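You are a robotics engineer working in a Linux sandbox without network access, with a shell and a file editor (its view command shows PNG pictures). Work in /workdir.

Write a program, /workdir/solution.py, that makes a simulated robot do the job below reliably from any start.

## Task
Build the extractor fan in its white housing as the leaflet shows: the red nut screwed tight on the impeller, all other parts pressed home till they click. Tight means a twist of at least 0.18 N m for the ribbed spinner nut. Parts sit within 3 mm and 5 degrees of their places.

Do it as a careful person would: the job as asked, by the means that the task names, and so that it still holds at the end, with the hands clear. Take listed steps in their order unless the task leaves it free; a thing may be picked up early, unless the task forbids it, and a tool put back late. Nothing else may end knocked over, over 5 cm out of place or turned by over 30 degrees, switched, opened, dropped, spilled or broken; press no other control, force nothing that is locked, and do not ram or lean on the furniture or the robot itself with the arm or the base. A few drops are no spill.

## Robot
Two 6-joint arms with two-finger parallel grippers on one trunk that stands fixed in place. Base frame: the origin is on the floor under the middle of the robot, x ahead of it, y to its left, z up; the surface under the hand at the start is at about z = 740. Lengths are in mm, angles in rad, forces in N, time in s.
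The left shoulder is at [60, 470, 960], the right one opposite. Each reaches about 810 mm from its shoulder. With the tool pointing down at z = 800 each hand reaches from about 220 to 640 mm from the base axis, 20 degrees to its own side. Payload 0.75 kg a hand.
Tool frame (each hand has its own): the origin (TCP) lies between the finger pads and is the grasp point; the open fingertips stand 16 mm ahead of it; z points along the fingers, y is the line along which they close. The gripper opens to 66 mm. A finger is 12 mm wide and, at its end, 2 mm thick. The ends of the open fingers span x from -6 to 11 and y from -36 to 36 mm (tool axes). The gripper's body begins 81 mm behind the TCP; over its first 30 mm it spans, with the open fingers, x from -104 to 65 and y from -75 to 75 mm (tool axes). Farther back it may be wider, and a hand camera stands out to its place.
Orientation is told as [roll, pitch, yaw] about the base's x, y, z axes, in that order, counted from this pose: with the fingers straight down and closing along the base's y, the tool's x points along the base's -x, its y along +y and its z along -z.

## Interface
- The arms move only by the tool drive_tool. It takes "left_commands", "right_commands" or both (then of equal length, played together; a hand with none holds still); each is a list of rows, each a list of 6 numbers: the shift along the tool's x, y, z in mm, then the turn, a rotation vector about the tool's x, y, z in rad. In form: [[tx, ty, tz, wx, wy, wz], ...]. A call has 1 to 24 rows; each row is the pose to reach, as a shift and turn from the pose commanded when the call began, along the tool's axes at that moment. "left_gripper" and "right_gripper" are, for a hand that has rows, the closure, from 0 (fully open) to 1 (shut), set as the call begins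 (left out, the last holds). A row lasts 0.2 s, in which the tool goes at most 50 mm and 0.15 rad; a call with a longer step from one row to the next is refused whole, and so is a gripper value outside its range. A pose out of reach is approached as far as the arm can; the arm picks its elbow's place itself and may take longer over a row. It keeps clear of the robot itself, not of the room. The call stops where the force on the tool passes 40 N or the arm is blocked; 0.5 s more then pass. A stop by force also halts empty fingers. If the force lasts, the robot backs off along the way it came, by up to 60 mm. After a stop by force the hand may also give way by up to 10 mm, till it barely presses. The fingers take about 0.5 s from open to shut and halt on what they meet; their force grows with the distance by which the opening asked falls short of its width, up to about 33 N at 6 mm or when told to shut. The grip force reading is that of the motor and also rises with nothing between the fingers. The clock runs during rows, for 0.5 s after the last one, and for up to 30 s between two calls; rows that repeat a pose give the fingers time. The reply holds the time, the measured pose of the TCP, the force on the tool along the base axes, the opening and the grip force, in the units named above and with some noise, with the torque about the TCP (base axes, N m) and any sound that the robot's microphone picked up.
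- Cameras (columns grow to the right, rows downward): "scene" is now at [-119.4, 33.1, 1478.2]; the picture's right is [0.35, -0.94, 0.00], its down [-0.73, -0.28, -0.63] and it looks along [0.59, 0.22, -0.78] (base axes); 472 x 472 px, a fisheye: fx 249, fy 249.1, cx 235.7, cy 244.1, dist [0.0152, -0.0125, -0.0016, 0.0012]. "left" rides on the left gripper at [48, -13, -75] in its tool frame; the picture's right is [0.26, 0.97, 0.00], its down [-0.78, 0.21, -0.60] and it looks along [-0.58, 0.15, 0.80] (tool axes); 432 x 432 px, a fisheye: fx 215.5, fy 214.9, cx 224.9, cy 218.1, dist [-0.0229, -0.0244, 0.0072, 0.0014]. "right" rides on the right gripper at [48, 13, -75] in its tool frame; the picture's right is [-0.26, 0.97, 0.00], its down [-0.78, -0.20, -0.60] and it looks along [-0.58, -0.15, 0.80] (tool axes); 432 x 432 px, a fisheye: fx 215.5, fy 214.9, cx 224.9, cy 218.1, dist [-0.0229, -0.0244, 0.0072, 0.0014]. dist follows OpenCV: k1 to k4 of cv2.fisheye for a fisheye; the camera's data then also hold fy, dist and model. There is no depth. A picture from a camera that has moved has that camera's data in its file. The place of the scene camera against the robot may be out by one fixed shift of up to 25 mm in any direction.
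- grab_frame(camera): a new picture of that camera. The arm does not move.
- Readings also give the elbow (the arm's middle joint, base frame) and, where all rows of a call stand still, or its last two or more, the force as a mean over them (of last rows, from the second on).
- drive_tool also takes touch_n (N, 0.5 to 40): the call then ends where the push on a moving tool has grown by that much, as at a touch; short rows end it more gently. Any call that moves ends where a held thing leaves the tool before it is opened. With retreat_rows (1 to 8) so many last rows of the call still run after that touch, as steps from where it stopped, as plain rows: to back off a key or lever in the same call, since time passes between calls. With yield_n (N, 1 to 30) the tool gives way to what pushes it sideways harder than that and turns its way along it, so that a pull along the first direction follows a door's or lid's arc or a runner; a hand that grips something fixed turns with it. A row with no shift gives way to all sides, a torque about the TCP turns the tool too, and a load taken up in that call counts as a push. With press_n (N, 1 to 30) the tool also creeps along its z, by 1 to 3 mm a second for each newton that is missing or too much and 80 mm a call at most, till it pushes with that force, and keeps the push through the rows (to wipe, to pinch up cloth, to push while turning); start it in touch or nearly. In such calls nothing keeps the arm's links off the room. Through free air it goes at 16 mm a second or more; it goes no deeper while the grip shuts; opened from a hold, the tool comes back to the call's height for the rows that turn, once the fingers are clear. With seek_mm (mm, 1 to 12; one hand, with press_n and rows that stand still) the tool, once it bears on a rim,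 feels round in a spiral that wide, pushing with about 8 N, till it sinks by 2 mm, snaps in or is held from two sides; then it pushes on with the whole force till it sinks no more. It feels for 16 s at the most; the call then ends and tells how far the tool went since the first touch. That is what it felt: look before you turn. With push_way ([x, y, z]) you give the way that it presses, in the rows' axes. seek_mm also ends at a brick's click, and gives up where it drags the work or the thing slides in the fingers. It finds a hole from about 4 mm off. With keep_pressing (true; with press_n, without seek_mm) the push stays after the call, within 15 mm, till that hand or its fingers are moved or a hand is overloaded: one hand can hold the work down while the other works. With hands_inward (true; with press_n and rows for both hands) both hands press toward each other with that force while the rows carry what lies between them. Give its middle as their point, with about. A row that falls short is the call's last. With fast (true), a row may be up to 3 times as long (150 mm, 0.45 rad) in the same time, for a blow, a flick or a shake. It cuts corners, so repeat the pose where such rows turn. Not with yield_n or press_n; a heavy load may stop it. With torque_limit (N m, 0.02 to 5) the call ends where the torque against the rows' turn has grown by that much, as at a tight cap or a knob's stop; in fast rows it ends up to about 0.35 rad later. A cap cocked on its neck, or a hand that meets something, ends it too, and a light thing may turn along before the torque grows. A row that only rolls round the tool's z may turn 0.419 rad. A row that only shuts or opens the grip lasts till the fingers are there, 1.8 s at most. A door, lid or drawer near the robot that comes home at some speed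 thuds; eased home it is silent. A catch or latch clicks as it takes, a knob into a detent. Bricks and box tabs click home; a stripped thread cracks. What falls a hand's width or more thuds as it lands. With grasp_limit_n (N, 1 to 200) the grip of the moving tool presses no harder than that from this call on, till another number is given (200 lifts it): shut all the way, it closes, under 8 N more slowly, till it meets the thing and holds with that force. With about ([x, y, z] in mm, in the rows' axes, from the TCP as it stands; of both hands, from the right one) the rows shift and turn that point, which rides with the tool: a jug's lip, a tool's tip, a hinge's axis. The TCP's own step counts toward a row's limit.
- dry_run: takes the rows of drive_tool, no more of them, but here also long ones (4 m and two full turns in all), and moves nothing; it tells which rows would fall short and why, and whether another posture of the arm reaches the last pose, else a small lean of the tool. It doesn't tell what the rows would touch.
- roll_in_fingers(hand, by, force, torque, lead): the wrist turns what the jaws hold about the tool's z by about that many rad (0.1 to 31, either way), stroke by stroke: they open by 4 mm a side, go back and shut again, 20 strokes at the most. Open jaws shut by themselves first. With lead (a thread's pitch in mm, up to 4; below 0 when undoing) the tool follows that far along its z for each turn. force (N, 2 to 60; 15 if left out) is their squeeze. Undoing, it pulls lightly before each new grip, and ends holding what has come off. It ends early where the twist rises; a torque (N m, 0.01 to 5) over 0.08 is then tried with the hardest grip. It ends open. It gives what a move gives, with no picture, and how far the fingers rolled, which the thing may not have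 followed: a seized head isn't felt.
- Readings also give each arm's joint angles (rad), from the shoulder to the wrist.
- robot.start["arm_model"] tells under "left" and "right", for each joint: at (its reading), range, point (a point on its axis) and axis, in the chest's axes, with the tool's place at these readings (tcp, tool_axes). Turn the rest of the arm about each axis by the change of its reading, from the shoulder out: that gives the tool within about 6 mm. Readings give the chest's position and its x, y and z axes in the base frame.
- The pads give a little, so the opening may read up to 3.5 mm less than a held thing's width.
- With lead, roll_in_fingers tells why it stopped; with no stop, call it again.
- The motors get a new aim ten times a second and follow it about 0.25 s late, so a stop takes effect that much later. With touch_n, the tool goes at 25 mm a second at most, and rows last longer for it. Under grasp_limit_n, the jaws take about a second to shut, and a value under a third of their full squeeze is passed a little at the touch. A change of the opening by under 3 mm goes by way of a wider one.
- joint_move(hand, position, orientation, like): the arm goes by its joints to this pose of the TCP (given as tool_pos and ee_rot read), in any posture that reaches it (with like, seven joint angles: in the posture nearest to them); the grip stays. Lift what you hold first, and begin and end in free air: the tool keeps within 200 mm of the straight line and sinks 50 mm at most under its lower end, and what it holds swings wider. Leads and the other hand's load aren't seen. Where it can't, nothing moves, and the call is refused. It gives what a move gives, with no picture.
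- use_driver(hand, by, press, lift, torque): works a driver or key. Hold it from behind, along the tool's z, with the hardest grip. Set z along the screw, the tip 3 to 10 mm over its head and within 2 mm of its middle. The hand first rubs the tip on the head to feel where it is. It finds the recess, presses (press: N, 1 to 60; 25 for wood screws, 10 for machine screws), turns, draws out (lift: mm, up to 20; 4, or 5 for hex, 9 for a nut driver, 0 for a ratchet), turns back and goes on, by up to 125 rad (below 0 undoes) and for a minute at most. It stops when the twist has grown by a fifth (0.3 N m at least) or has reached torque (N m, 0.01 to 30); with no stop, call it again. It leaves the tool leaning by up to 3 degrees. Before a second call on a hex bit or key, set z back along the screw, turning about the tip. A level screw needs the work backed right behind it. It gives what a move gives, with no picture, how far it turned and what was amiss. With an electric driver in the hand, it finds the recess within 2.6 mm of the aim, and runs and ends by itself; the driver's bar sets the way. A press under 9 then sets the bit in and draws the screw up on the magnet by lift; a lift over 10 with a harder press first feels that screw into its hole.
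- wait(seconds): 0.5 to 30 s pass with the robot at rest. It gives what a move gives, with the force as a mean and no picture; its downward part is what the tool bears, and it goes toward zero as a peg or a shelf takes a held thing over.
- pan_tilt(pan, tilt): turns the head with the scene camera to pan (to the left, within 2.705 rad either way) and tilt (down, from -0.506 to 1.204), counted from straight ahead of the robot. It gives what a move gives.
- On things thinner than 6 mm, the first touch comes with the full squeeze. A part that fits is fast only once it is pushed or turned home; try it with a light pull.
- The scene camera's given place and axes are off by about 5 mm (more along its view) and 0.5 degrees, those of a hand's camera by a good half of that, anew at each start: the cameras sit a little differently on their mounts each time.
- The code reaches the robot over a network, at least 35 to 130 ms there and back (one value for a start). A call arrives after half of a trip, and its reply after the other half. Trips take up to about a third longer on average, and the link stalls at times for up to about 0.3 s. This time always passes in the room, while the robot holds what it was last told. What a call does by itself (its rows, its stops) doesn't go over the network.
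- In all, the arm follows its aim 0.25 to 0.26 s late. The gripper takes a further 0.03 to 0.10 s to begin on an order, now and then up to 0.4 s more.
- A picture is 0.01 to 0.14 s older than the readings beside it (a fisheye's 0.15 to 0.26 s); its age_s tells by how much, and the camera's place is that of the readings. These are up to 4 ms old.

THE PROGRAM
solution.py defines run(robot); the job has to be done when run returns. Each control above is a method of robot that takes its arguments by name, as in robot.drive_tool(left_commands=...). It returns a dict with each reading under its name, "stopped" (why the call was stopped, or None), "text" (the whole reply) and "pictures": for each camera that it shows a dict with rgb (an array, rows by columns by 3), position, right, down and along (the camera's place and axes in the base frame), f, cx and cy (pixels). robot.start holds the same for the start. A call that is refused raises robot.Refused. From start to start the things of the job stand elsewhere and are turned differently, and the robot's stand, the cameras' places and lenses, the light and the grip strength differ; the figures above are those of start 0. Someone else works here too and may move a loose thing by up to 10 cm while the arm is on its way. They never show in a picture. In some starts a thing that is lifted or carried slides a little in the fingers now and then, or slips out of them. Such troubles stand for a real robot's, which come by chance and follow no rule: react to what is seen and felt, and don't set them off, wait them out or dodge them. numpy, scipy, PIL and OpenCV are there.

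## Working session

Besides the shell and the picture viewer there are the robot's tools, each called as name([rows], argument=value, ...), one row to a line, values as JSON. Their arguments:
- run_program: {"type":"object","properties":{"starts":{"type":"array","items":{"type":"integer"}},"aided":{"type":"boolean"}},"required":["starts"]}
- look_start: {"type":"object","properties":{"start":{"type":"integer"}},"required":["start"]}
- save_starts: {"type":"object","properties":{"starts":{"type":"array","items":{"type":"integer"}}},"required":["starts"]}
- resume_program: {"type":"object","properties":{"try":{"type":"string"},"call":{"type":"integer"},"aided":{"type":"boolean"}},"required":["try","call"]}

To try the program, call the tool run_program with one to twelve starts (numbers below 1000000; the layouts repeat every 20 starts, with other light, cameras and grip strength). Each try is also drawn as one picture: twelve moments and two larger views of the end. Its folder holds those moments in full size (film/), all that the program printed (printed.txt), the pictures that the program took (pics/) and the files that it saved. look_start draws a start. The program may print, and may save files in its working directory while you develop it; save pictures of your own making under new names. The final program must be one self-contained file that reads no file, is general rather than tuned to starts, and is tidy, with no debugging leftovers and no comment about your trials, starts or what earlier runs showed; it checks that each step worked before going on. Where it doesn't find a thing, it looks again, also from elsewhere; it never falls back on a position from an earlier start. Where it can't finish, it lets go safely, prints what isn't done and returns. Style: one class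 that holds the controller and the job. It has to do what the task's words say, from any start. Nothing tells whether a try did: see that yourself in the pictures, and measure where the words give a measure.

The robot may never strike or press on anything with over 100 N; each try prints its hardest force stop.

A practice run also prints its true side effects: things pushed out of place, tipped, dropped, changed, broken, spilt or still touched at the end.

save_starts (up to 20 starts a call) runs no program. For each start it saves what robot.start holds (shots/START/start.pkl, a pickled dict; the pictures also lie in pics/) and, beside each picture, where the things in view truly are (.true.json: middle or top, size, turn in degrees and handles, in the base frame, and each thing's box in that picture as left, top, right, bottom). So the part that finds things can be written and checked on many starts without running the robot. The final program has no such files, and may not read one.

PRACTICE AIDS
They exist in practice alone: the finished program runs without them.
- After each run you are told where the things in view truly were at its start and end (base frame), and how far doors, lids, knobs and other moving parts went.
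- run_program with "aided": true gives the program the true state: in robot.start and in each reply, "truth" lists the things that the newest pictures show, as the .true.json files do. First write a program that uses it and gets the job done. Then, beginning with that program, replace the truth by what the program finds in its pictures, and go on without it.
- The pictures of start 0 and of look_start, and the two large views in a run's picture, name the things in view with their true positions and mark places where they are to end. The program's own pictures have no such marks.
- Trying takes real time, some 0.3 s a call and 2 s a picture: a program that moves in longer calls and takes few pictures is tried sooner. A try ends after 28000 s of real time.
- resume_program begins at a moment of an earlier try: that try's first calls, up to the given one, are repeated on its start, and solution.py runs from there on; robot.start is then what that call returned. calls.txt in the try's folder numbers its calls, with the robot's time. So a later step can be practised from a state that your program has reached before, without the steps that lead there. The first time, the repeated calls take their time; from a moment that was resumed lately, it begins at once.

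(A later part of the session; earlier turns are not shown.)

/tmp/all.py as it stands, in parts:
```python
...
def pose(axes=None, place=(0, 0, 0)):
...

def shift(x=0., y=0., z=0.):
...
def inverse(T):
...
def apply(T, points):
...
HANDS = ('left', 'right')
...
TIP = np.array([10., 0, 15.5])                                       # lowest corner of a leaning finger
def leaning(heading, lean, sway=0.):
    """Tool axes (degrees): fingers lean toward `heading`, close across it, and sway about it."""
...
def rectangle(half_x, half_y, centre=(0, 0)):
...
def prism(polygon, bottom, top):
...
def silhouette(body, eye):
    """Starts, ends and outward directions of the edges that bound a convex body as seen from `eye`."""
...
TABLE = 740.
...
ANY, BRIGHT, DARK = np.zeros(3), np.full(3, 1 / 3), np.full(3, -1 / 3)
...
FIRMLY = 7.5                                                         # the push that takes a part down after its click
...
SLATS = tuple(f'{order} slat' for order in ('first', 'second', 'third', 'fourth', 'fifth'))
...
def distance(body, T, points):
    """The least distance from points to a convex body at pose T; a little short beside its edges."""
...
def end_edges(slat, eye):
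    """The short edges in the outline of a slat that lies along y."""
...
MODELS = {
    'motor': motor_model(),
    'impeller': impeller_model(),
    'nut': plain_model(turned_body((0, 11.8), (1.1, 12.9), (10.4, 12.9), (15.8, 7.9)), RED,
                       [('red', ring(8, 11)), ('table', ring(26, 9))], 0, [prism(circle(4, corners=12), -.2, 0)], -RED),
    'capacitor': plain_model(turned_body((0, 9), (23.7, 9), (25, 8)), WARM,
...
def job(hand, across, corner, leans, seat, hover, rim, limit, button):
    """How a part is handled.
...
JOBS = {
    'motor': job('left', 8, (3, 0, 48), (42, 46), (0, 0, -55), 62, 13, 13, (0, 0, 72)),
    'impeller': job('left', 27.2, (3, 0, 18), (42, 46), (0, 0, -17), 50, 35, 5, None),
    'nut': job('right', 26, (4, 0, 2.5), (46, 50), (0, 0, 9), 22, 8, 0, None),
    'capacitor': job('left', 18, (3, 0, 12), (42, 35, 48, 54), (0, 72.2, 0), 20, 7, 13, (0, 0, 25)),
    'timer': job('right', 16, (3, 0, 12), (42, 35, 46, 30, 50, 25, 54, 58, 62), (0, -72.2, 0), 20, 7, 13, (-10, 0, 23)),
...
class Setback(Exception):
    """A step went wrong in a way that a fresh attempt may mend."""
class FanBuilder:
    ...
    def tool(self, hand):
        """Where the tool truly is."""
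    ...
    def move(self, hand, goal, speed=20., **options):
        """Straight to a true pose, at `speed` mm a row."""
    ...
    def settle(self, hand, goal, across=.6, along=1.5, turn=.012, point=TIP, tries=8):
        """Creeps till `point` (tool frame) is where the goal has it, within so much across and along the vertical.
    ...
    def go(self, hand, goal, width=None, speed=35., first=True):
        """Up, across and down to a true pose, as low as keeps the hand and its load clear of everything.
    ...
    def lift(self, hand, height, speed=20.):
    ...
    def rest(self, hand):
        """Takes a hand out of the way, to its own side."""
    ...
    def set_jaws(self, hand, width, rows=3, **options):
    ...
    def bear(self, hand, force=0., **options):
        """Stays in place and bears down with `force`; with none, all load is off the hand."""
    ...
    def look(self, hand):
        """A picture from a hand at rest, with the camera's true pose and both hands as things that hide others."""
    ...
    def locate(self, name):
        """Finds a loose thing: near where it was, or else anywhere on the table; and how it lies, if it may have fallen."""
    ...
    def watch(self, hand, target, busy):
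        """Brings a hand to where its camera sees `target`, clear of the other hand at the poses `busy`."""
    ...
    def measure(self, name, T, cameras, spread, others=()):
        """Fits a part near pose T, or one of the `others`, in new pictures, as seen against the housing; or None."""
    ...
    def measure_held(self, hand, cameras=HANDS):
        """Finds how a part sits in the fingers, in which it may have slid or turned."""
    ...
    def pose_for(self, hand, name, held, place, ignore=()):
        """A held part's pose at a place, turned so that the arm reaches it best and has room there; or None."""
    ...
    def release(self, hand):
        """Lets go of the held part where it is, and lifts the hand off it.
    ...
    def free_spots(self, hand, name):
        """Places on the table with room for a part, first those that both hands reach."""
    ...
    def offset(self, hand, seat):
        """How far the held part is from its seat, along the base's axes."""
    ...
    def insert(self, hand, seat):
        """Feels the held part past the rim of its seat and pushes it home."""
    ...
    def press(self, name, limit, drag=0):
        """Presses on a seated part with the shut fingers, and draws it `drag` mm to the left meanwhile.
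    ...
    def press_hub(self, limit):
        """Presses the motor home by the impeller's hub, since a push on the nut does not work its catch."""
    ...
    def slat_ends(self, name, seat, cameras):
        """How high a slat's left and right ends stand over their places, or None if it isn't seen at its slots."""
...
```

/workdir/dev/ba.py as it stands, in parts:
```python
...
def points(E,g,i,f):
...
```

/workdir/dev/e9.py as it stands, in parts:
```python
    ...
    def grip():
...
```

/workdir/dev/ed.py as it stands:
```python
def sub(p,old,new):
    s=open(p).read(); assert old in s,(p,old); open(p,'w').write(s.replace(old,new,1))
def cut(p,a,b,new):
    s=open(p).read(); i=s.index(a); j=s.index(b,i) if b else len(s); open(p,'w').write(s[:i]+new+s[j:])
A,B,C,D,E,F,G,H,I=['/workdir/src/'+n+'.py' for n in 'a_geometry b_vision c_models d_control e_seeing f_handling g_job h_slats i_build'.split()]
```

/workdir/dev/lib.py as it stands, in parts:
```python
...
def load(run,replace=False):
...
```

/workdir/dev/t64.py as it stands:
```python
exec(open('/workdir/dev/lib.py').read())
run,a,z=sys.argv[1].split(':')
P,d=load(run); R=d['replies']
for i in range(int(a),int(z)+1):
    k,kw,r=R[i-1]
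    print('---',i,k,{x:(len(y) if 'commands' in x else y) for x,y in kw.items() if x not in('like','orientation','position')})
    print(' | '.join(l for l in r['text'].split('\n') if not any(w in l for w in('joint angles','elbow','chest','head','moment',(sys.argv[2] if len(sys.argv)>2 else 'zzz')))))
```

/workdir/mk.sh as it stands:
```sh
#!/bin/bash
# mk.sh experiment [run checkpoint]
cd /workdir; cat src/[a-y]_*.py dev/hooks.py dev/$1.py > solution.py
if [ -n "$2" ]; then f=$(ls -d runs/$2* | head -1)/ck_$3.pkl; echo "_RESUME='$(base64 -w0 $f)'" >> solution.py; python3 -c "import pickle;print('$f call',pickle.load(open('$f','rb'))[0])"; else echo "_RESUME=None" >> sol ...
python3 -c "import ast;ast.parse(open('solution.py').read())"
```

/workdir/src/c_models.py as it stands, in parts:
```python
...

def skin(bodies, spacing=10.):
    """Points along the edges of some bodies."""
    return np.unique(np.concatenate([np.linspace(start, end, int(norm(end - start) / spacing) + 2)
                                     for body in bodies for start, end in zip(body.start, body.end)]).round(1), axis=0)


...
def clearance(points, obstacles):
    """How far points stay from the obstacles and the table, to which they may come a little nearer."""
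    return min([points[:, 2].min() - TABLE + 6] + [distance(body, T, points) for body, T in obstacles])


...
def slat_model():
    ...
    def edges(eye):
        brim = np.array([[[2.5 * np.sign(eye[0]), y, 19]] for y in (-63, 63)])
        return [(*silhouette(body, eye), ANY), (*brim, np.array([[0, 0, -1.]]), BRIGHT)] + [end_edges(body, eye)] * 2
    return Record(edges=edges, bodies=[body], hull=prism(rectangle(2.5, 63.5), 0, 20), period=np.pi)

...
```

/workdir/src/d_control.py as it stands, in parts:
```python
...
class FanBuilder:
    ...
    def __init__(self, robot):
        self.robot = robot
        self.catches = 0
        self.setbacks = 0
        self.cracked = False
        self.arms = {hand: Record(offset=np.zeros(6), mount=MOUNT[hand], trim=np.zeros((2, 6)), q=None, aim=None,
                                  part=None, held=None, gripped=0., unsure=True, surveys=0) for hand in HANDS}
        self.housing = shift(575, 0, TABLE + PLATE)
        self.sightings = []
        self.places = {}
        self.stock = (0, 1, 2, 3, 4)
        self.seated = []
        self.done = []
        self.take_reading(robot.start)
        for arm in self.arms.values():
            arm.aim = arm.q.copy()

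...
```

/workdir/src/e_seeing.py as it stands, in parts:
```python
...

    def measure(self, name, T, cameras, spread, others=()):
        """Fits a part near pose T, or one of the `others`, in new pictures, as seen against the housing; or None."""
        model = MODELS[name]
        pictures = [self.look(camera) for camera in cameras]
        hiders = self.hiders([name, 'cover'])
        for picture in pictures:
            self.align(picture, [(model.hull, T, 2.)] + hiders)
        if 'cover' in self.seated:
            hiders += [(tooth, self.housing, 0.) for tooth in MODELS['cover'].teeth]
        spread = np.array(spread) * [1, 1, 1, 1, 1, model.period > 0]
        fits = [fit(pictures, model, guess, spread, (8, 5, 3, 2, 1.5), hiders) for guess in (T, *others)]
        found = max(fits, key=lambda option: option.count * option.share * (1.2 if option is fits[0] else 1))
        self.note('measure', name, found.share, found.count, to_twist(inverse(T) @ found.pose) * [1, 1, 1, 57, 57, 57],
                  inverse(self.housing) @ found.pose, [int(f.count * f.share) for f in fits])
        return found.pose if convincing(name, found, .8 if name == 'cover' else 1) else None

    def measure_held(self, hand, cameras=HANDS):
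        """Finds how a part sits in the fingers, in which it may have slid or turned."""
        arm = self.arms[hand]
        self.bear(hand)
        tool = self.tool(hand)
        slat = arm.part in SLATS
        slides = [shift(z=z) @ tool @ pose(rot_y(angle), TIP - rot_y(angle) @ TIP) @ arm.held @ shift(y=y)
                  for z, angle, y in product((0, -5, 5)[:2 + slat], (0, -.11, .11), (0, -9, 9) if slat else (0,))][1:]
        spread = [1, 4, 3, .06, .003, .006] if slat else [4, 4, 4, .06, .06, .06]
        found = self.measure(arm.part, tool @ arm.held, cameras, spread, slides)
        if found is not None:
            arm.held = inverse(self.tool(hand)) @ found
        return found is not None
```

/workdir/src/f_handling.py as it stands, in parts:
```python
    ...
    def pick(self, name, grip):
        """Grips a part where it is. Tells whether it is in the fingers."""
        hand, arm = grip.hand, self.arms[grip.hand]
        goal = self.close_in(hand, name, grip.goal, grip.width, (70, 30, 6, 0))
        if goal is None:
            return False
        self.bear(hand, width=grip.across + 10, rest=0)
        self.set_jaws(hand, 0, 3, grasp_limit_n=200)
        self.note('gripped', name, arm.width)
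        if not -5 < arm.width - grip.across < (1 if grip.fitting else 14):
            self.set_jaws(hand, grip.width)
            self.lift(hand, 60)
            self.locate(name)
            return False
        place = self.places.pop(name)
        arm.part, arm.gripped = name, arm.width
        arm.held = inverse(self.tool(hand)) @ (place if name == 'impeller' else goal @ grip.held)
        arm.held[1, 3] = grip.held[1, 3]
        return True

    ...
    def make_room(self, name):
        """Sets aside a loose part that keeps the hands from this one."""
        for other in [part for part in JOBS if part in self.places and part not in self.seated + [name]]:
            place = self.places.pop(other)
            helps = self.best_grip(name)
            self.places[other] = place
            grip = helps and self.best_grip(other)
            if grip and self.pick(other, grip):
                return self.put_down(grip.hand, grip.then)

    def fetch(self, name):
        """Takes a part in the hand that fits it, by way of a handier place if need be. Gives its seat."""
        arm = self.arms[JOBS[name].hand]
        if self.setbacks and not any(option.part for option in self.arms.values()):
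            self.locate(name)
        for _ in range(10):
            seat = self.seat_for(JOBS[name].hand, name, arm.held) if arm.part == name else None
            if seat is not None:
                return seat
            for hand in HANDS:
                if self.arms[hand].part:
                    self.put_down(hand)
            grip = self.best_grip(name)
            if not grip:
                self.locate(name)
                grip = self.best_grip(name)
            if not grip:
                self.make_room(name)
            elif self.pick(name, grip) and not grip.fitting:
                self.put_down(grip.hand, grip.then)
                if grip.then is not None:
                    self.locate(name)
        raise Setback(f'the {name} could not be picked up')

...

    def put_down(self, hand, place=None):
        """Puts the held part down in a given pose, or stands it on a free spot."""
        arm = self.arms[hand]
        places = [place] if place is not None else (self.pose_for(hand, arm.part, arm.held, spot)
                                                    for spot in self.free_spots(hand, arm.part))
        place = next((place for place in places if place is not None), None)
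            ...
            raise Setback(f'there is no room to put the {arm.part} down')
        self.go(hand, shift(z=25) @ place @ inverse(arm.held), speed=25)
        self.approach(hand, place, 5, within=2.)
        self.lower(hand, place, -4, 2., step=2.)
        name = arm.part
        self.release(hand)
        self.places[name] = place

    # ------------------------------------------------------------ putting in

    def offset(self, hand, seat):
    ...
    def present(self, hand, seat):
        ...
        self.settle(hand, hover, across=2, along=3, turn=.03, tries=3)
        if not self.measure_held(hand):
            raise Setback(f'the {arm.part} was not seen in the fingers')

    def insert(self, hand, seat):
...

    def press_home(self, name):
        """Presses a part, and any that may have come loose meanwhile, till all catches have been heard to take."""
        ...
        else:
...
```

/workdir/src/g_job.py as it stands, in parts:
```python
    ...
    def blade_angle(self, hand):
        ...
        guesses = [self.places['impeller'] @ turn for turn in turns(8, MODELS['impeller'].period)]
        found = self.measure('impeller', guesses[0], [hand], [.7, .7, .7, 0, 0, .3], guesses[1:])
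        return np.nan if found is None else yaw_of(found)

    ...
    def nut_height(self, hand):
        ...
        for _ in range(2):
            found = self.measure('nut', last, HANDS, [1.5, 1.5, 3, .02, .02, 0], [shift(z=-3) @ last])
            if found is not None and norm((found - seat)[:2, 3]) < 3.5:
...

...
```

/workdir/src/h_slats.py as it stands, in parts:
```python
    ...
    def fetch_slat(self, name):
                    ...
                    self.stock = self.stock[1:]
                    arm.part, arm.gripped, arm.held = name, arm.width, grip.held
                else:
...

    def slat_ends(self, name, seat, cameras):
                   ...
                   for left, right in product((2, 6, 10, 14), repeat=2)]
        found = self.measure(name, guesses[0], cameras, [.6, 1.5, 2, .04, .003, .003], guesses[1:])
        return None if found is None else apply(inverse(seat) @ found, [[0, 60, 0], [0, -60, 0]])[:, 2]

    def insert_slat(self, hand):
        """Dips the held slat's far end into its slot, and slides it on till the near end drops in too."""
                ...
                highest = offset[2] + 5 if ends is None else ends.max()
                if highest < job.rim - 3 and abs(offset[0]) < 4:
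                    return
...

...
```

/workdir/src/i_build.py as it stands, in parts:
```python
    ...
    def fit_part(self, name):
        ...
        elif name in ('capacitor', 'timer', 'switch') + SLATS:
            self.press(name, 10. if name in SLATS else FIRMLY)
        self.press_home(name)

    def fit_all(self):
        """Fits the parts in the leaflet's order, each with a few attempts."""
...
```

```bash
cd /workdir && grep -E "heard|RESULT|Setback|DROP" runs/066_start74*/log.txt | cut -c1-140 | tail -60; awk '/RESULT second/{f=1} f' runs/066_start74*/log.txt | grep -v -E "picture| go |watch|align" | cut -c1-200 | head -60
```

```text
165.8 c105 Setback DROP motor ([479.0, 181.0, 761.0], 90)
   c193 !! heard: snap
309.2 c197 RESULT motor 1
360.6 c246 RESULT impeller 1
   c332 !! heard: pop
   c339 !! heard: snap
   c374 !! heard: pop
   c385 !! heard: snap
   c397 !! heard: pop
   c406 !! heard: snap
   c530 !! heard: pop
   c546 !! heard: snap
873.6 c548 RESULT nut 1
   c613 !! heard: snap
989.6 c627 RESULT capacitor 2
1019.8 c646 Setback DROP timer ([684.0, -389.0, 752.0], 180)
   c776 !! heard: snap
1273.7 c791 RESULT timer 3
   c830 !! heard: snap
1354.0 c846 RESULT switch 4
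   c877 !! heard: snap
1402.9 c881 RESULT cover 5
   c937 !! heard: snap
1489.7 c943 RESULT first slat 6
   c997 !! heard: snap
1576.6 c1002 RESULT second slat 7
   c1043 !! heard: snap
   c1044 !! heard: pop
   c1128 !! heard: pop
   c1137 !! heard: snap
   c1153 !! heard: pop
1804.6 c1173 Setback the third slat did not click home
   c1205 !! heard: snap
   c1245 !! heard: pop
   c1257 !! heard: snap
   c1272 !! heard: pop
1952.6 c1291 Setback the third slat did not click home
   c1324 !! heard: snap
   c1365 !! heard: pop
   c1377 !! heard: snap
   c1394 !! heard: pop
2103.2 c1411 Setback the third slat did not click home
   c1446 !! heard: snap
   c1485 !! heard: pop
   c1495 !! heard: snap
   c1513 !! heard: pop
2253.1 c1531 Setback the third slat did not click home
   c1568 !! heard: snap
   c1595 !! heard: pop
   c1618 !! heard: snap
   c1635 !! heard: pop
2406.1 c1654 Setback the third slat did not click home
1576.6 c1002 RESULT second slat 7
1577.8 c1003 checkpoint second
   c1004 !! BUMP right [0.8 0.8 3.9]
   truth slat 599 0 846 y-90 t0
1584.3 c1006 near stand 0.78 454 0.01 T[611.1 389.3 741.7   0.   -0.    2.3]
1587.7 c1009 near stand 0.63 398 0.89 T[611.1 389.4 741.8   0.   -0.    2.3]
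1590.9 c1012 near stand 0.48 242 0.49 T[611.1 389.6 741.9   0.    0.    2.3]
1592.6 c1013 settled left 1 [ 0.42  0.26  0.35 -0.07 -0.13  0.02]
1595.2 c1015 gripped third slat 3.70 [ -4.17  -0.    63.46 -88.88 -88.88  53.41] True
1615.5 c1024 settled left 1 [-1.01 -0.78 -2.16 -0.07  0.09  0.01]
   truth slat 582 0 876 y-90 t0; slat 631 393 760 y-88 t0; slat 659 394 760 y-88 t0; slat stand 604 391 748 y-88 t0
1619.5 c1029 measure third slat 0.80 138 [ 1.36 -1.26  0.45 -0.27 -0.01 -0.12] T[ 2.6 -0.5 60.1 -0.2 -0.3 -0.1] [110, 90, 63, 34, 83, 88, 51, 14, 92, 61, 56, 64, 93, 56, 46, 16, 12, 21, 102, 89, 99, 3
1628.4 c1035 settled left 4 [ 0.4  -0.26 -1.19 -0.15  0.1   0.25]
1629.5 c1036 lower 0.00 [-0.93  0.55 15.5 ] 3.70
1630.7 c1037 lower 0 [-0.88  0.8  10.11] 3.70
1631.9 c1038 lower 0 [-0.54  0.11 10.43] 3.70
1633.1 c1039 lower 2.50 [-0.28 -0.32 10.69] 3.70
1633.1 c1039 sweep 0.00 [ 1.39  1.54 10.69]
1634.2 c1040 sweep -3.00 [0.33 0.41 7.66]
1635.4 c1041 sweep -6.00 [ 0.24 -0.03  4.81]
1636.6 c1042 lower 2.50 [ 0.96 -0.2   1.65] 3.70
   c1043 !! heard: snap
   c1044 !! heard: pop
   truth slat 580 0 846 y-90 t0
1639.1 c1045 measure third slat 0.70 99 [-0.07 -1.09 -0.24 -0.29 -0.   -0.  ] T[-0.1 -1.1 30.8 -0.3 -0.  -0. ] [69, 72, 19, 12, 61, 13, 30, 33, 17, 8, 32, 41, 18, 15, 40, 36]
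1639.1 c1045 ends [1.45 2.07] [ 0.86 -0.29  1.44] 47.10
1647.4 c1052 measure third slat 0.65 188 [-0.12 -0.02 -0.62 -0.48 -0.   -0.03] T[-0.1 -0.  30.4 -0.5 -0.  -0. ] [122, 122, 49, 42, 123, 124, 38, 48, 41, 39, 60, 82, 39, 50, 81, 81]
1647.4 c1052 ends [0.87 1.88]
1650.4 c1053 checkpoint thirdin
1660.0 c1058 settled right 1 [-0.27  0.7  -0.03 -0.04 -0.12 -0.05]
1661.2 c1059 lower 0.00 [ 0.16 -0.21  1.52] 0.00
1662.4 c1060 lower 0 [0.63 0.26 1.26] 0.00
1663.5 c1061 lower 2.50 [0.59 0.13 1.06] 0.00
1664.7 c1062 lower 5.00 [ 0.57 -0.01  1.13] 0.00
1665.8 c1063 lower 7.50 [0.59 0.01 1.02] 0.00
1667.0 c1064 lower 10.00 [ 0.49 -0.22  1.01] 0.00
1675.8 c1071 settled right 2 [-0.7  -0.34 -1.5  -0.02 -0.04  0.11]
1676.9 c1072 lower 0.00 [ 0.01 -0.77  3.51] 0.00
1678.1 c1073 lower 0 [0.64 0.23 2.34] 0.00
1679.3 c1074 lower 0 [0.76 0.25 1.29] 0.00
1680.4 c1075 lower 0 [0.69 0.21 1.36] 0.00
1681.6 c1076 lower 2.50 [0.69 0.1  1.16] 0.00
1682.8 c1077 lower 5.00 [0.64 0.07 1.24] 0.00
1684.0 c1078 lower 7.50 [ 0.51 -0.06  1.21] 0.00
1685.1 c1079 lower 10.00 [ 0.4  -0.24  1.09] 0.00
1693.9 c1085 settled right 1 [ 0.07 -0.33 -0.21 -0.18  0.13 -0.08]
1695.0 c1086 lower 0.00 [-0.25 -0.36  1.79] 0.00
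1696.2 c1087 lower 0 [1.36 0.19 1.63] 0.00
1697.3 c1088 lower 2.50 [1.34 0.11 1.53] 0.00
1698.5 c1089 lower 5.00 [1.22 0.02 1.53] 0.00
1699.8 c1090 lower 7.50 [ 1.18 -0.07  1.51] 0.00
1701.0 c1091 lower 10.00 [ 0.95 -0.27  1.49] 0.00
1708.7 c1096 settled right 0 [ 0.76  0.61 -0.78  0.12 -0.38  0.07]
1709.8 c1097 lower 0.00 [-0.08 -0.23  1.89] 0.00
1711.0 c1098 lower 0 [ 0.46 -0.52  1.45] 0.00
1712.2 c1099 lower 2.50 [ 0.77 -0.51  0.98] 0.00
1713.4 c1100 lower 5.00 [ 0.77 -0.63  1.05] 0.00
1714.6 c1101 lower 7.50 [ 0.7  -0.79  1.02] 0.00
1715.8 c1102 lower 10.00 [ 0.7  -0.87  1.02] 0.00
1723.7 c1108 settled right 1 [-0.11  0.24  0.15  0.09  0.02 -0.15]
```

```bash
cd /workdir && awk '/RESULT second/{f=1} f' runs/066_start74*/log.txt | grep -E " go |heard|stopped|Setback|truth|lower 1[2-6]" | cut -c1-150 | sed -n 8,62p; cd dev; python3 t64.py 066_start74:1041:1047 right | cut -c1-420
```

```text
   c1044 !! heard: pop
   truth slat 580 0 846 y-90 t0
1650.4 c1053 go left 31.04 0.00 T[400.  330.  980.   29.5 167.5  -2.6]
1654.5 c1054 go right 23.42 0.00 T[583.9  -6.1 895.6 -44.9 118.5  23.4]
1669.8 c1066 go right 23.42 0.00 T[583.9  -6.1 895.6 -44.9 118.5  23.4]
1687.8 c1081 go right 17.26 0.00 T[583.  -79.9 890.7 -20.  136.8   7.7]
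1703.5 c1093 go right 18.47 0.00 T[602.9  -6.1 895.6 -43.8 118.8  22.8]
1718.6 c1104 go right 23.42 0.00 T[621.9  -6.2 895.6 -42.8 119.1  22.3]
1733.2 c1116 go right 23.42 0.00 T[583.9  -6.1 895.6 -44.9 118.5  23.4]
   c1128 !! heard: pop
1747.5 c1128 lower 12.50 [-0.09 -0.52  1.04] 0.00
1748.7 c1129 lower 15.62 [-0.81 -3.28  1.2 ] 0.00
1749.8 c1130 lower 16.00 [ -0.72 -10.44   1.51] 0.00
1752.3 c1132 go right 17.26 0.00 T[583.  -79.9 890.7 -20.  136.8   7.7]
   c1137 !! heard: snap
1765.9 c1142 go right 18.42 0.00 T[602.9  -6.1 895.6 -43.8 118.8  22.8]
   c1153 !! heard: pop
1780.2 c1153 lower 12.50 [-0.3  -1.43  0.87] 0.00
1781.3 c1154 lower 15.62 [-0.71 -9.73  1.2 ] 0.00
1782.5 c1155 lower 16.00 [ -0.91 -19.76   1.55] 0.00
1785.0 c1157 go right 23.42 0.00 T[621.9  -6.2 895.6 -42.8 119.1  22.3]
1799.7 c1169 lower 12.50 [-0.56 -7.09  1.2 ] 0.00
1800.9 c1170 lower 15.62 [ -0.75 -16.39   1.18] 0.00
1802.0 c1171 lower 16.00 [ -1.38 -26.23   1.72] 0.00
1804.6 c1173 Setback the third slat did not click home
1804.6 c1173 go right 23.42 0.00 T[583.9  -6.1 895.6 -44.9 118.5  23.4]
1820.3 c1186 go right 23.42 0.00 T[583.9  -6.1 895.6 -44.9 118.5  23.4]
1835.3 c1198 go right 17.26 0.00 T[583.  -79.9 890.7 -20.  136.8   7.7]
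   c1205 !! heard: snap
1851.0 c1210 go right 18.47 0.00 T[602.9  -6.1 895.6 -43.8 118.8  22.8]
1867.7 c1223 go right 23.42 0.00 T[621.9  -6.2 895.6 -42.8 119.1  22.3]
1881.4 c1234 go right 23.42 0.00 T[583.9  -6.1 895.6 -44.9 118.5  23.4]
   c1245 !! heard: pop
1895.0 c1245 lower 12.50 [ 0.36 -1.02  0.76] 0.00
1896.1 c1246 lower 15.62 [-0.25 -2.01  0.9 ] 0.00
1897.3 c1247 lower 16.00 [-0.5  -8.82  1.14] 0.00
1899.8 c1249 go right 17.26 0.00 T[583.  -79.9 890.7 -20.  136.8   7.7]
   c1257 !! heard: snap
1915.3 c1261 go right 17.99 0.00 T[602.9  -6.1 895.6 -43.8 118.8  22.8]
   c1272 !! heard: pop
1929.5 c1272 lower 12.50 [-0.41 -1.11  1.18] 0.00
1930.7 c1273 lower 15.62 [ -0.96 -10.27   1.6 ] 0.00
1931.9 c1274 lower 16.00 [ -1.3  -20.47   1.76] 0.00
1934.4 c1276 go right 23.42 0.00 T[621.9  -6.2 895.6 -42.8 119.1  22.3]
1947.8 c1287 lower 12.50 [-0.35 -8.65  1.09] 0.00
1948.9 c1288 lower 15.62 [ -0.81 -18.4    1.34] 0.00
1950.1 c1289 lower 16.00 [ -1.35 -27.97   1.42] 0.00
1952.6 c1291 Setback the third slat did not click home
1952.6 c1291 go right 23.42 0.00 T[583.9  -6.1 895.6 -44.9 118.5  23.4]
1967.7 c1303 go right 23.42 0.00 T[583.9  -6.1 895.6 -44.9 118.5  23.4]
1984.5 c1317 go right 17.26 0.00 T[583.  -79.9 890.7 -20.  136.8   7.7]
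   c1324 !! heard: snap
2000.0 c1329 go right 20.09 0.00 T[602.9  -6.1 895.6 -43.8 118.8  22.8]
2017.0 c1342 go right 23.02 0.00 T[621.9  -6.2 895.6 -42.8 119.1  22.3]
2031.6 c1354 go right 23.42 0.00 T[583.9  -6.1 895.6 -44.9 118.5  23.4]
--- 1041 drive_tool {'left_commands': 2}
time: 1635.4 | left_tool_pos: [571.2, 50.8, 854.2] | left_ee_rot: [0.0, -0.967, -1.623] | left_force: [-4.3, 4.6, 4.8] | left_grip_width: 3.7 | left_finger_force: 33.3 | left joints allow a turn about the tool's z of: [1.396, -4.538] | stops so far: 2, the hardest at 40 N
--- 1042 drive_tool {'left_commands': 2}
time: 1636.6 | left_tool_pos: [570.8, 51.2, 848.5] | left_ee_rot: [-0.002, -1.012, -1.62] | left_force: [3.1, -2.6, 6.0] | left_grip_width: 3.7 | left_finger_force: 33.1 | left joints allow a turn about the tool's z of: [1.396, -4.712] | stops so far: 2, the hardest at 40 N
--- 1043 drive_tool {'left_commands': 2}
time: 1637.8 | left_tool_pos: [570.7, 51.2, 848.3] | left_ee_rot: [-0.005, -1.012, -1.616] | left_force: [5.0, -3.4, 0.7] | left_grip_width: 3.7 | left_finger_force: 33.1 | left joints allow a turn about the tool's z of: [1.396, -4.712] | heard: snap | stops so far: 2, the hardest at 40 N
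--- 1044 wait {'seconds': 0.5}
time: 1639.1 | left_tool_pos: [570.7, 51.1, 848.3] | left_ee_rot: [-0.005, -1.012, -1.616] | left_force: [5.9, -2.7, 0.6] | left_mean force: [6.05, -3.12, 0.6] | left_grip_width: 3.7 | left_finger_force: 32.9 | heard: pop | stops so far: 2, the hardest at 40 N
--- 1045 grab_frame {'camera': 'right'}
taken
--- 1046 drive_tool {'left_commands': 2}
time: 1641.5 | left_tool_pos: [570.6, 51.1, 848.4] | left_ee_rot: [-0.003, -1.011, -1.618] | left_force: [5.2, -3.1, 0.2] | left_grip_width: 3.7 | left_finger_force: 32.9 | left joints allow a turn about the tool's z of: [1.396, -4.712] | stops so far: 2, the hardest at 40 N
--- 1047 drive_tool {'left_gripper': 0.8378787878787879, 'left_commands': 3}
time: 1643.0 | left_tool_pos: [570.4, 51.6, 848.5] | left_ee_rot: [-0.006, -1.009, -1.618] | left_force: [3.9, -1.8, 1.0] | left_mean force: [2.34, -1.31, 0.68] | left_grip_width: 10.9 | left_finger_force: 0.1 | left joints allow a turn about the tool's z of: [1.396, -4.712] | stops so far: 2, the hardest at 40 N
```

```bash
cat /tmp/bash_jobs.1000/5afd4e4f3cb4/stdout /tmp/bash_jobs.1000/5afd4e4f3cb4/stderr; cd /workdir; cat dev/t63.py; ls runs/066_start74*/
```

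```text
2
base mean [ 0.42 -0.4  -0.69  0.06] sd [0.63 1.27 0.68 0.56] share 0.67 min 0.38 margin [1.02 1.04 1.07 1.09 1.12 1.15] 109s
     062_start36 1108 [-2.01 -5.24 -2.07  0.29  0.53 71.94 64.21]
     066_start81 1092 [-1.27  7.11 -2.1   2.57  0.48 61.41 56.26]
m2 mean [ 0.4  -0.42 -0.63  0.04] sd [0.57 1.26 0.63 0.51] share 0.66 min 0.35 margin [1.09 1.09 1.19 1.2  1.25 1.26] 109s
     062_start35 1055 [-0.56  3.53 -0.17 -0.45  0.64 86.37 79.24]
     066_start81 1092 [-0.48 -7.75 -0.53  0.49  0.48 58.33 46.08]
m2 x mean [ 0.4  -0.38 -0.63  0.03] sd [0.59 0.92 0.64 0.5 ] share 0.67 min 0.36 margin [1.09 1.1  1.24 1.25 1.29 1.29] 121s
m2 wide mean [ 0.42 -0.35 -0.69  0.05] sd [0.56 0.95 0.72 0.53] share 0.66 min 0.35 margin [1.03 1.08 1.1  1.12 1.12 1.16] 131s
     062_start45 705 [ 1.57 -0.79 -3.2   0.79  0.49 56.11 30.95]
m2 x again mean [ 0.4  -0.4  -0.62  0.05] sd [0.62 0.94 0.67 0.53] share 0.66 min 0.37 margin [1.09 1.1  1.24 1.25 1.29 1.29] 117s
exec(open('/workdir/dev/lib.py').read())
for run in sorted(glob.glob('/workdir/runs/%s*'%sys.argv[1])):
    P,d=load(os.path.basename(run)); R=d['replies']; o=[]
    for i,(k,kw,r) in enumerate(R):
        if any(l.startswith('heard') and 'pop' in l for l in r['text'].split('\n')):
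            h='right' if 'right_commands' in kw or kw.get('hand')=='right' else 'left'
            o.append('c%d %s%s%d%s%s'%(i+1,h[0],k[0],len(kw.get(h+'_commands',[])),' g%.1f'%kw[h+'_gripper'] if h+'_gripper' in kw else '',' L%d'%kw['grasp_limit_n'] if 'grasp_limit_n' in kw else ''))
    print(os.path.basename(run),'; '.join(o))
calls.txt
ck_capacitor.pkl
ck_capacitorin.pkl
ck_cover.pkl
ck_coverin.pkl
ck_first.pkl
ck_firstin.pkl
ck_impeller.pkl
ck_impellerin.pkl
ck_motor.pkl
ck_motorin.pkl
ck_nut.pkl
ck_nutdown.pkl
ck_nutin.pkl
ck_second.pkl
ck_secondin.pkl
ck_survey.pkl
ck_switch.pkl
ck_switchin.pkl
ck_thirdin.pkl
ck_timer.pkl
ck_timerin.pkl
dump.pkl
film
film.png
log.txt
pics
printed.txt
solution.py
```

```bash
cd /workdir/dev && cat > x.py <<'EOF'
from ed import *
sub(C,"""        return [(*silhouette(body, eye), ANY), (*brim, np.array([[0, 0, -1.]]), BRIGHT)] + [end_edges(body, eye)] * 2
""","""        corner = np.sign(eye) * [2.5, 63.5, 0] + np.array([[[0, 0, 1]], [[0, 0, 19]]])
        return ([(*silhouette(body, eye), ANY), (*brim, np.array([[0, 0, -1.]]), BRIGHT)] + [end_edges(body, eye)] * 2
                + [(*corner, np.array([[np.sign(eye[0]), 0, 0]]), ANY)] * int(abs(eye[1]) > 63.5))
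""")
sub(C,'''    """How far points stay from the obstacles and the table, to which they may come a little nearer."""
    return min([points[:, 2].min() - TABLE + 6] + [distance(body, T, points) for body, T in obstacles])''',
'''    """How far points stay from the obstacles, the robot's base and the table, to which they may come a little nearer."""
    return min([points[:, 2].min() - TABLE + 6, distance(BASE, np.eye(4), points)]
               + [distance(body, T, points) for body, T in obstacles])''')
sub(C,"""

def skin(""","""BASE = prism(rectangle(228, 600), 0, 778)


def skin(""")
sub(E,'''    def measure(self, name, T, cameras, spread, others=()):
        """Fits a part near pose T, or one of the `others`, in new pictures, as seen against the housing; or None."""
        model = MODELS[name]''','''    def measure(self, name, likely, cameras, spread, others=()):
        """Fits a part near one of its `likely` poses, or of the `others`, as seen against the housing; or None."""
        model, T = MODELS[name], likely[0]''')
sub(E,'''for guess in (T, *others)]
        found = max(fits, key=lambda option: option.count * option.share * (1.2 if option is fits[0] else 1))''',
'''for guess in (*likely, *others)]
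        found = fits[np.argmax([option.count * option.share * (1.2 if k < len(likely) else 1) for k, option in enumerate(fits)])]''')
sub(E,"found = self.measure(arm.part, tool @ arm.held, cameras, spread, slides)","likely = [tool @ arm.held @ shift(x) for x in ((0, -1.5, 1.5) if slat else (0,))]\n        found = self.measure(arm.part, likely, cameras, spread, slides)")
sub(G,"self.measure('impeller', guesses[0], [hand]","self.measure('impeller', guesses[:1], [hand]")
sub(G,"self.measure('nut', last, HANDS","self.measure('nut', [last], HANDS")
sub(H,"self.measure(name, guesses[0], cameras","self.measure(name, guesses[:1], cameras")
EOF
python3 x.py; cat > e28.py <<'EOF'
def experiment(b):
    for name in ('third slat','second slat'):
        hand='left'; arm=b.arms[hand]
        b.rest('right')
        seat=b.places[name]@shift(z=1.5)
        axes=leaning(-90,52); held=inverse(pose(axes,np.array([0,49,14])-axes@TIP))
        goal=seat@inverse(held)
        b.go(hand,shift(z=25)@goal,14); b.move(hand,shift(z=6)@goal,8); b.settle(hand,goal,1,1)
        b.bear(hand); b.set_jaws(hand,0,4,grasp_limit_n=200); b.note('width',arm.width)
        for f in (0,-1,-2,-3,-4,-6,-8,-10,-12,-15,-18):
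            b.bear(hand,f); b.note('pull',f,apply(b.tool(hand),TIP)-apply(goal,TIP),b.reply['left_force'],b.catches)
            if (b.tool(hand)-goal)[2,3]>5: break
        b.look('right')
        b.bear(hand,3); b.bear(hand,6); b.note('back',apply(b.tool(hand),TIP)-apply(goal,TIP),b.catches)
        b.bear(hand,2); b.set_jaws(hand,14); b.lift(hand,35)
EOF
cd ..; ./mk.sh e28 066_start74 thirdin
```

```text
runs/066_start74/ck_thirdin.pkl call 1053
```

resume_program(try="066_start74", call=1053, aided=true)

```text
start 74: the program ran to its end; ended at 1692 s after 40 calls; force stops 2, the hardest at 40 N; side effects: none; picture: runs/068_start74/film.png
truly, at the start (base frame, mm): fan impeller middle [662.0, 170.0, 753.0], turned -69.0 degrees; fan motor middle [475.0, 190.0, 776.0], turned -115.0 degrees; ribbed spinner nut middle [461.0, -403.0, 748.0], turned -112.0 degrees; capacitor middle [539.0, -419.0, 752.0], turned -112.0 degrees; timer module middle [744.0, -391.0, 752.0], turned -56.0 degrees; switch module middle [654.0, -404.0, 752.0], turned -104.0 degrees; fan cover middle [513.0, -213.0, 761.0], turned -109.0 degrees; grille slat middle [548.0, 389.0, 760.0], turned -87.0 degrees; grille slat middle [576.0, 390.0, 760.0], turned -87.0 degrees; grille slat middle [604.0, 391.0, 760.0], turned -87.0 degrees; grille slat middle [632.0, 393.0, 760.0], turned -87.0 degrees; grille slat middle [659.0, 394.0, 760.0], turned -87.0 degrees; slat stand middle [604.0, 391.0, 748.0], turned -87.0 degrees
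truly, at the end (base frame, mm): fan impeller middle [580.0, 1.0, 801.0], turned -136.0 degrees; fan motor middle [580.0, 0.0, 786.0], turned 26.0 degrees; ribbed spinner nut middle [580.0, 0.0, 822.0], turned -167.0 degrees; capacitor middle [580.0, 72.0, 819.0], turned 26.0 degrees; fan cover middle [580.0, 0.0, 827.0], turned -90.0 degrees; grille slat middle [618.0, 0.0, 846.0], turned -90.0 degrees; grille slat middle [599.0, 0.0, 846.0], turned -90.0 degrees; grille slat middle [580.0, 0.0, 846.0], turned -90.0 degrees; grille slat middle [631.0, 393.0, 760.0], turned -88.0 degrees; grille slat middle [659.0, 394.0, 760.0], turned -88.0 degrees; leaflet middle [849.0, 119.0, 873.0], turned -93.0 degrees; slat stand middle [604.0, 391.0, 748.0], turned -88.0 degrees
```

```bash
cd /workdir && cut -c1-170 runs/068_start74/log.txt
```

```text
1650.4 c1053 go right 38.89 0.00 T[ 400.  -330.   980.   -29.5  167.5    2.6]
1653.5 c1054 go left 19.88 0.00 T[586.4  50.9 892.4  96.5  96.  -47.1]
1657.0 c1057 settled left 1 [ 0.35  0.06  0.59  0.05 -0.14  0.12]
1659.5 c1059 width 3.70
1660.5 c1060 pull 0 [-1.17  0.01  1.32] [2.1, -2.5, -1.8] 7
1661.5 c1061 pull -1 [-1.28  0.02  1.29] [7.8, -3.8, -1.4] 7
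1662.5 c1062 pull -2 [-1.29 -0.07  1.4 ] [4.6, -2.7, -3.5] 7
   c1063 !! heard: pop
1663.4 c1063 pull -3 [-0.66 -0.71  4.88] [-10.0, 5.4, -2.4] 6
1664.4 c1064 pull -4 [-0.3  -0.7   5.29] [-0.8, -0.1, -3.7] 6
   truth slat 581 -1 851 y-90 t0
1665.5 c1066 picture 0 right
1667.5 c1068 back [-1.52  0.24  3.34] 6
   c1069 !! heard: snap
1671.0 c1071 go left 19.86 0.00 T[605.4  50.8 892.4  96.5  96.  -47.1]
1680.1 c1081 settled left 8 [-0.18 -0.29 -3.47  0.39  0.58 -0.49]
1682.7 c1083 width 3.70
1683.6 c1084 pull 0 [-0.73  0.21  3.47] [1.8, 0.7, -0.8] 7
1684.7 c1085 pull -1 [-0.85  0.27  3.34] [5.7, -2.5, -0.2] 7
   c1086 !! heard: pop
1685.7 c1086 pull -2 [-0.76 -0.32  5.07] [6.3, -2.8, -0.2] 6
   truth slat 599 -1 848 y-90 t0
1686.7 c1088 picture 1 right
   c1089 !! heard: snap
1688.7 c1090 back [-1.55  0.77  3.4 ] 7
```

```bash
cd /workdir && cat runs/*/log.txt | grep -o -E "heard: .*" | cut -c1-80 | sort | uniq -c | sort -rn | head -20; python3 - <<'EOF'
import pickle,glob,collections,sys
sys.path.insert(0,'/workdir/dev')
from types import SimpleNamespace
c=collections.Counter()
for f in sorted(glob.glob('/workdir/runs/0[4-6]*/dump.pkl')):
    try: R=pickle.load(open(f,'rb'))['replies']
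    except Exception as e: continue
    for i,(k,kw,r) in enumerate(R):
        for l in r['text'].split('\n'):
            if l.startswith('heard'):
                c[(R[i-1][0],k,l)]+=1
                if k in('wait','grab_frame') or R[i-1][0]=='grab_frame' or ',' in l: print(f.split('/')[3],i+1,R[i-1][0],k,l)
print(c)
EOF
```

```text
    535 heard: snap
    212 heard: pop
      6 heard: pop | stopped in row 6 (right hand): the force on the tool passed its lim
      3 heard: pop | stopped in row 6 (right hand): the torque grew by the amount asked;
      3 heard: pop | stopped in row 5 (right hand): the torque grew by the amount asked;
      3 heard: pop | stopped in row 4 (right hand): the torque grew by the amount asked;
      2 heard: pop | stopped in row 3 (right hand): the torque grew by the amount asked;
      1 heard: thud, thud | stopped in row 1 (right hand): the held thing left the tool;
      1 heard: thud
      1 heard: snap, snap
      1 heard: snap | stopped in row 6 (right hand): the torque grew by the amount asked
      1 heard: snap | stopped in row 2 (right hand): the held thing left the tool; the c
      1 heard: snap | stopped in row 15 (right hand): the torque grew by the amount aske
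      1 heard: snap | stopped in row 13 (right hand): the held thing left the tool; the 
      1 heard: pop, pop
      1 heard: pop | stopped in row 8 (right hand): the torque grew by the amount asked;
      1 heard: pop | stopped in row 7 (right hand): the torque grew by the amount asked;
      1 heard: pop | stopped in row 7 (right hand): the force on the tool passed its lim
      1 heard: pop | stopped in row 5 (right hand): the held thing left the tool; the co
      1 heard: pop | stopped in row 3 (right hand): the force on the tool passed its lim
042_start14 453 grab_frame drive_tool heard: snap
042_start14 457 grab_frame drive_tool heard: pop
043_start14 27 grab_frame drive_tool heard: pop
043_start14 38 grab_frame drive_tool heard: snap
046_start14 110 grab_frame drive_tool heard: pop
048_start2 169 grab_frame drive_tool heard: pop
048_start2 271 grab_frame drive_tool heard: pop
048_start2 424 grab_frame drive_tool heard: pop
048_start4 233 grab_frame drive_tool heard: pop
048_start4 301 grab_frame drive_tool heard: pop
048_start6 1036 grab_frame drive_tool heard: pop
048_start6 1118 grab_frame drive_tool heard: pop
048_start6 1231 grab_frame drive_tool heard: pop
048_start7 231 grab_frame drive_tool heard: pop
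050_start28 434 grab_frame drive_tool heard: snap
050_start32 465 grab_frame drive_tool heard: snap
050_start35 724 grab_frame drive_tool heard: pop
050_start35 820 grab_frame drive_tool heard: snap
050_start36 909 drive_tool drive_tool heard: snap, snap
050_start36 1093 drive_tool drive_tool heard: pop, pop
050_start38 429 grab_frame drive_tool heard: snap
051_start35 34 grab_frame drive_tool heard: pop
051_start35 125 grab_frame drive_tool heard: pop
056_start32 29 joint_move drive_tool heard: thud, thud
058_start32 61 grab_frame drive_tool heard: pop
062_start28 474 grab_frame drive_tool heard: pop
062_start28 526 grab_frame drive_tool heard: pop
062_start28 556 grab_frame drive_tool heard: snap
062_start35 416 grab_frame drive_tool heard: pop
062_start35 515 grab_frame drive_tool heard: pop
062_start36 445 grab_frame drive_tool heard: pop
063_start35 420 grab_frame drive_tool heard: snap
063_start45 1011 grab_frame drive_tool heard: pop
063_start52 507 grab_frame drive_tool heard: snap
063_start54 472 grab_frame drive_tool heard: snap
066_start74 1044 drive_tool wait heard: pop
066_start77 1190 drive_tool wait heard: snap
068_start74 36 grab_frame drive_tool heard: snap
Counter({('drive_tool', 'drive_tool', 'heard: snap'): 424, ('drive_tool', 'drive_tool', 'heard: pop'): 169, ('grab_frame', 'drive_tool', 'heard: pop'): 22, ('grab_frame', 'drive_tool', 'heard: snap'): 11, ('joint_move', 'drive_tool', 'heard: snap'): 10, ('drive_tool', 'drive_tool', 'heard: snap, snap'): 1, ('drive_tool', 'drive_tool', 'heard: pop, pop'): 1, ('joint_move', 'drive_tool', 'heard: thud, thud'): 1, ('drive_tool', 'drive_tool', 'heard: thud'): 1, ('drive_tool', 'wait', 'heard: pop'): 1, ('drive_tool', 'wait', 'heard: snap'): 1})
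```

```bash
cd /workdir && grep -B14 -A8 "no room" runs/066_start82*/log.txt | grep -v -E "picture|align" | cut -c1-200; grep -B25 -A3 "was not found" runs/066_start77*/log.txt | grep -v -E "picture|align" | cut -c1-250
```

```text
302.4 c220 go right 15.67 0.00 T[ 530.9 -372.   808.6  -87.4  136.9   15.4]
306.9 c223 spot nut 0.47 0.46 32 T[ 564.8 -334.9  741.2   -0.     0.    -0. ] [0. 0. 1.] [(15, 0, 0, 1), (12, 0, 0, -1), (9, 0, 1, 0), (7, 1, 1, 0)]
306.9 c223 go right 19.29 0.00 T[ 565.2 -339.8  829.8  -93.9   86.    56.4]
312.9 c226 near nut 0.76 37 0.05 T[ 565.6 -337.3  743.1    0.     0.     0. ]
315.3 c229 near nut 0.68 36 0.39 T[ 565.3 -336.9  742.8    0.     0.     0. ]
   truth timer 639 -372 752 y-58 t0
317.6 c232 near nut 0.52 28 0.88 T[ 565.3 -336.6  742.6    0.     0.    -0. ]
319.4 c234 settled right 2 [-0.81 -0.45  0.31  0.01  0.12  0.07]
322.0 c236 gripped nut 24.20
322.0 c236 Setback there is no room to put the nut down
322.0 c236 go left 41.92 0.00 T[400.  330.  980.   29.5 167.5  -2.6]
326.6 c237 go right 22.35 10.09 T[576.3   3.2 856.7 -19.  116.8  11.2]
339.7 c241 watch left 200 90 45
339.7 c241 go left 31.29 0.00 T[557.4 102.9 892.1 100.8 100.8 -41.8]
345.3 c244 settled right 1 [ 1.    0.53  2.55  0.09 -0.18 -0.01]
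   truth nut 581 0 842 y-125 t1; timer 642 -372 752 y-58 t0
231.6 c165 go right 36.02 0.00 T[ 385.1 -397.2  830.3   31.9  130.9  -13.5]
   truth impeller 580 1 801 y-82 t0
240.9 c169 near nut 0.85 40 0.02 T[ 385.3 -391.8  741.3   -0.    -0.     0. ]
243.3 c172 near nut 0.70 40 1.50 T[ 385.8 -391.9  740.4   -0.    -0.     0. ]
245.7 c175 near nut 0.76 48 0.84 T[ 385.5 -391.5  740.4   -0.    -0.    -0. ]
247.5 c177 settled right 2 [-0.48 -0.41 -0.68 -0.09 -0.2   0.05]
250.1 c179 gripped nut 23.00
250.1 c179 go right 21.36 0.00 T[ 393.  -374.7  798.4  -28.9 -140.5   -9.7]
   truth nut 399 -379 748 y-150 t180
260.0 c185 Setback DROP nut ([399.0, -379.0, 748.0], 180)
260.0 c185 go right 47.16 0.00 T[ 324.7 -344.8  887.8   -5.2  174.9    0.2]
263.8 c188 go right 107.76 0.00 T[ 320.9 -375.9  887.8  -57.6  165.5    2.5]
267.4 c191 spot nut 1.00 0.67 42 T[ 405.4 -376.   755.5 -180.     0.    -0. ] [ 0.  0. -1.] [(28, 0, 0, -1), (14, 0, 0, 1), (12, -1, 1, 0), (9, 0, 1, 0)]
267.4 c191 go right 44.79 0.00 T[ 365.6 -330.2  812.6   48.   153.4   -8.5]
   truth nut 337 -309 748 y-138 t180
274.1 c194 go right 45.26 0.00 T[ 380.7 -367.2  833.9  -23.2  173.5    1. ]
279.1 c197 go right 53.35 0.00 T[ 367.2 -423.   812.6  -87.6  136.8   15.4]
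284.3 c200 Setback the nut was not found
284.3 c200 go right 55.53 0.00 T[ 380.  -255.   980.    -7.4 -169.8   -0.6]
290.8 c203 go right 144.53 0.00 T[ 380.  -105.   980.    -7.4 -169.8   -0.6]
```

```bash
cd /workdir/dev && cat > x.py <<'EOF'
from ed import *
sub(D,"part=None, held=None, gripped=0., unsure=True, surveys=0) for hand in HANDS}","part=None, held=None, then=None, gripped=0., unsure=True, surveys=0)\n                     for hand in HANDS}")
sub(F,"arm.part, arm.gripped = name, arm.width\n        arm.held = inverse(self.tool(hand)) @ (place","arm.part, arm.gripped, arm.then = name, arm.width, grip.then\n        arm.held = inverse(self.tool(hand)) @ (place")
sub(F,"return self.put_down(grip.hand, grip.then)","return self.put_down(grip.hand)")
sub(F,"if arm.part == name else None","if arm.part == name and arm.then is None else None")
sub(F,"""                self.put_down(grip.hand, grip.then)
                if grip.then is not None:
                    self.locate(name)
""","""                self.put_down(grip.hand)
""")
cut(F,"    def put_down(self","        self.go(hand, shift(z=25) @ place",'''    def free_place(self, hand):
        """A pose in which the hand can stand its part on the table; or None."""
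        arm = self.arms[hand]
        places = (self.pose_for(hand, arm.part, arm.held, spot) for spot in self.free_spots(hand, arm.part))
        return next((place for place in places if place is not None), None)

    def put_down(self, hand):
        """Stands the held part on a free spot; or puts it where it was meant to go next, and sees how it lies then."""
        arm = self.arms[hand]
        name, place = arm.part, self.free_place(hand) if arm.then is None else arm.then
        if place is None:
            raise Setback(f'there is no room to put the {name} down')
''')
sub(F,"""        name = arm.part
        self.release(hand)
        self.places[name] = place
""","""        self.release(hand)
        self.places[name] = place
        if arm.then is not None:
            self.locate(name)
""")
sub(F,"""        if not self.measure_held(hand):
            raise""","""        if not self.measure_held(hand):
            arm.then = self.free_place(hand) if self.setbacks and arm.part not in SLATS else None
            raise""")
sub(H,"arm.part, arm.gripped, arm.held = name, arm.width, grip.held","arm.part, arm.gripped, arm.held, arm.then = name, arm.width, grip.held, None")
sub(H,"if highest < job.rim - 3 and abs(offset[0]) < 4:","if highest < min(job.rim - 3, offset[2] + 9) and abs(offset[0]) < 4:")
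cut(F,"    def press_home(self",None,'''    def looks_home(self, name):
        """Whether the cover or a slat is seen all the way down in its place."""
        seat = self.housing @ shift(*JOBS[name].seat)
        self.rest('left')
        self.watch('right', apply(seat, JOBS[name].button) * [1, 0, 1], [])
        if name in SLATS:
            ends = self.slat_ends(name, seat, ['right'])
            return ends is not None and ends.max() < 3.5
        return False

    def press_home(self, name):
        """Presses a part, and any that may have come loose meanwhile, till all catches have been heard to take.

        A click may also pass unheard: a slat that is seen to be down is home when no press brings another.
        """
        wanted = sum(part not in ('impeller', 'nut') for part in self.seated)
        suspects = [part for part in self.seated[::-1] if part not in ('impeller', 'nut')]
        if 'cover' in self.seated:
            suspects = list(dict.fromkeys([name, 'cover'] + suspects[:suspects.index('cover')]))
        for limit, part in product((10., 16.), suspects):
            if self.catches < wanted and part == 'motor' and 'impeller' in self.seated:
                self.press_hub(limit)
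            elif self.catches < wanted:
                self.press(part, 10. if part in SLATS else limit)
        if self.catches < wanted and not (name in SLATS and self.slat_is_down(name)):
            raise Setback(f'the {name} did not click home')
        self.catches = wanted
''')
cut(F,"    def looks_home","    def press_home","")
sub(H,"    def insert_slat(",'''    def slat_is_down(self, name):
        self.rest('left')
        self.watch('right', self.places[name][:3, 3], [])
        ends = self.slat_ends(name, self.places[name], ['right'])
        return ends is not None and ends.max() < 3.5

    def insert_slat(''')
sub(I,"""            self.press(name, 10. if name in SLATS else FIRMLY)
""","""            self.press(name, 10. if name in SLATS else FIRMLY)
        if name == SLATS[-1]:
            self.press('cover', FIRMLY)
""")
sub(E,"product((0, -5, 5)[:2 + slat], (0, -.11, .11), (0, -9, 9) if slat else (0,))][1:]","product((0, -5, 5)[:2 + slat], (0, -.11, .11, -.24, .24)[:3 + 2 * slat], (0, -9, 9)[:1 + 2 * slat])][1:]")
EOF
python3 x.py; cd ..; grep -h -E " ends \[" runs/06[2-6]*/log.txt | grep -E "\] \[" | tr -d '[]' | awk '{m=($4>$5?$4:$5); if (m<10) printf "%.0f ", m-$8}' | tr ' ' '\n' | sort -n | uniq -c | tr '\n' ';'; echo;  grep -h -E " ends \[" runs/06[2-6]*/log.txt | grep -v -E "\] \[" | tr -d '[]' | awk '{m=($4>$5?$4:$5); printf "%.0f ", m}' | tr ' ' '\n' | sort -n | uniq -c | tr '\n' ';'
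```

```text
      3 -1;      1 -0;      5 0;     18 1;     17 2;     23 3;      6 4;      4 5;      3 6;      1 7;      1 11;
      1 0;      6 1;     39 2;     23 3;     11 4;      1 5;      1 12;      1 13;      1 14;
```

```bash
cd /workdir && sed -i 's/ends.max() < 3.5/ends.max() < 4/' src/h_slats.py && ./mk.sh e14
```

```text
(no output)
```

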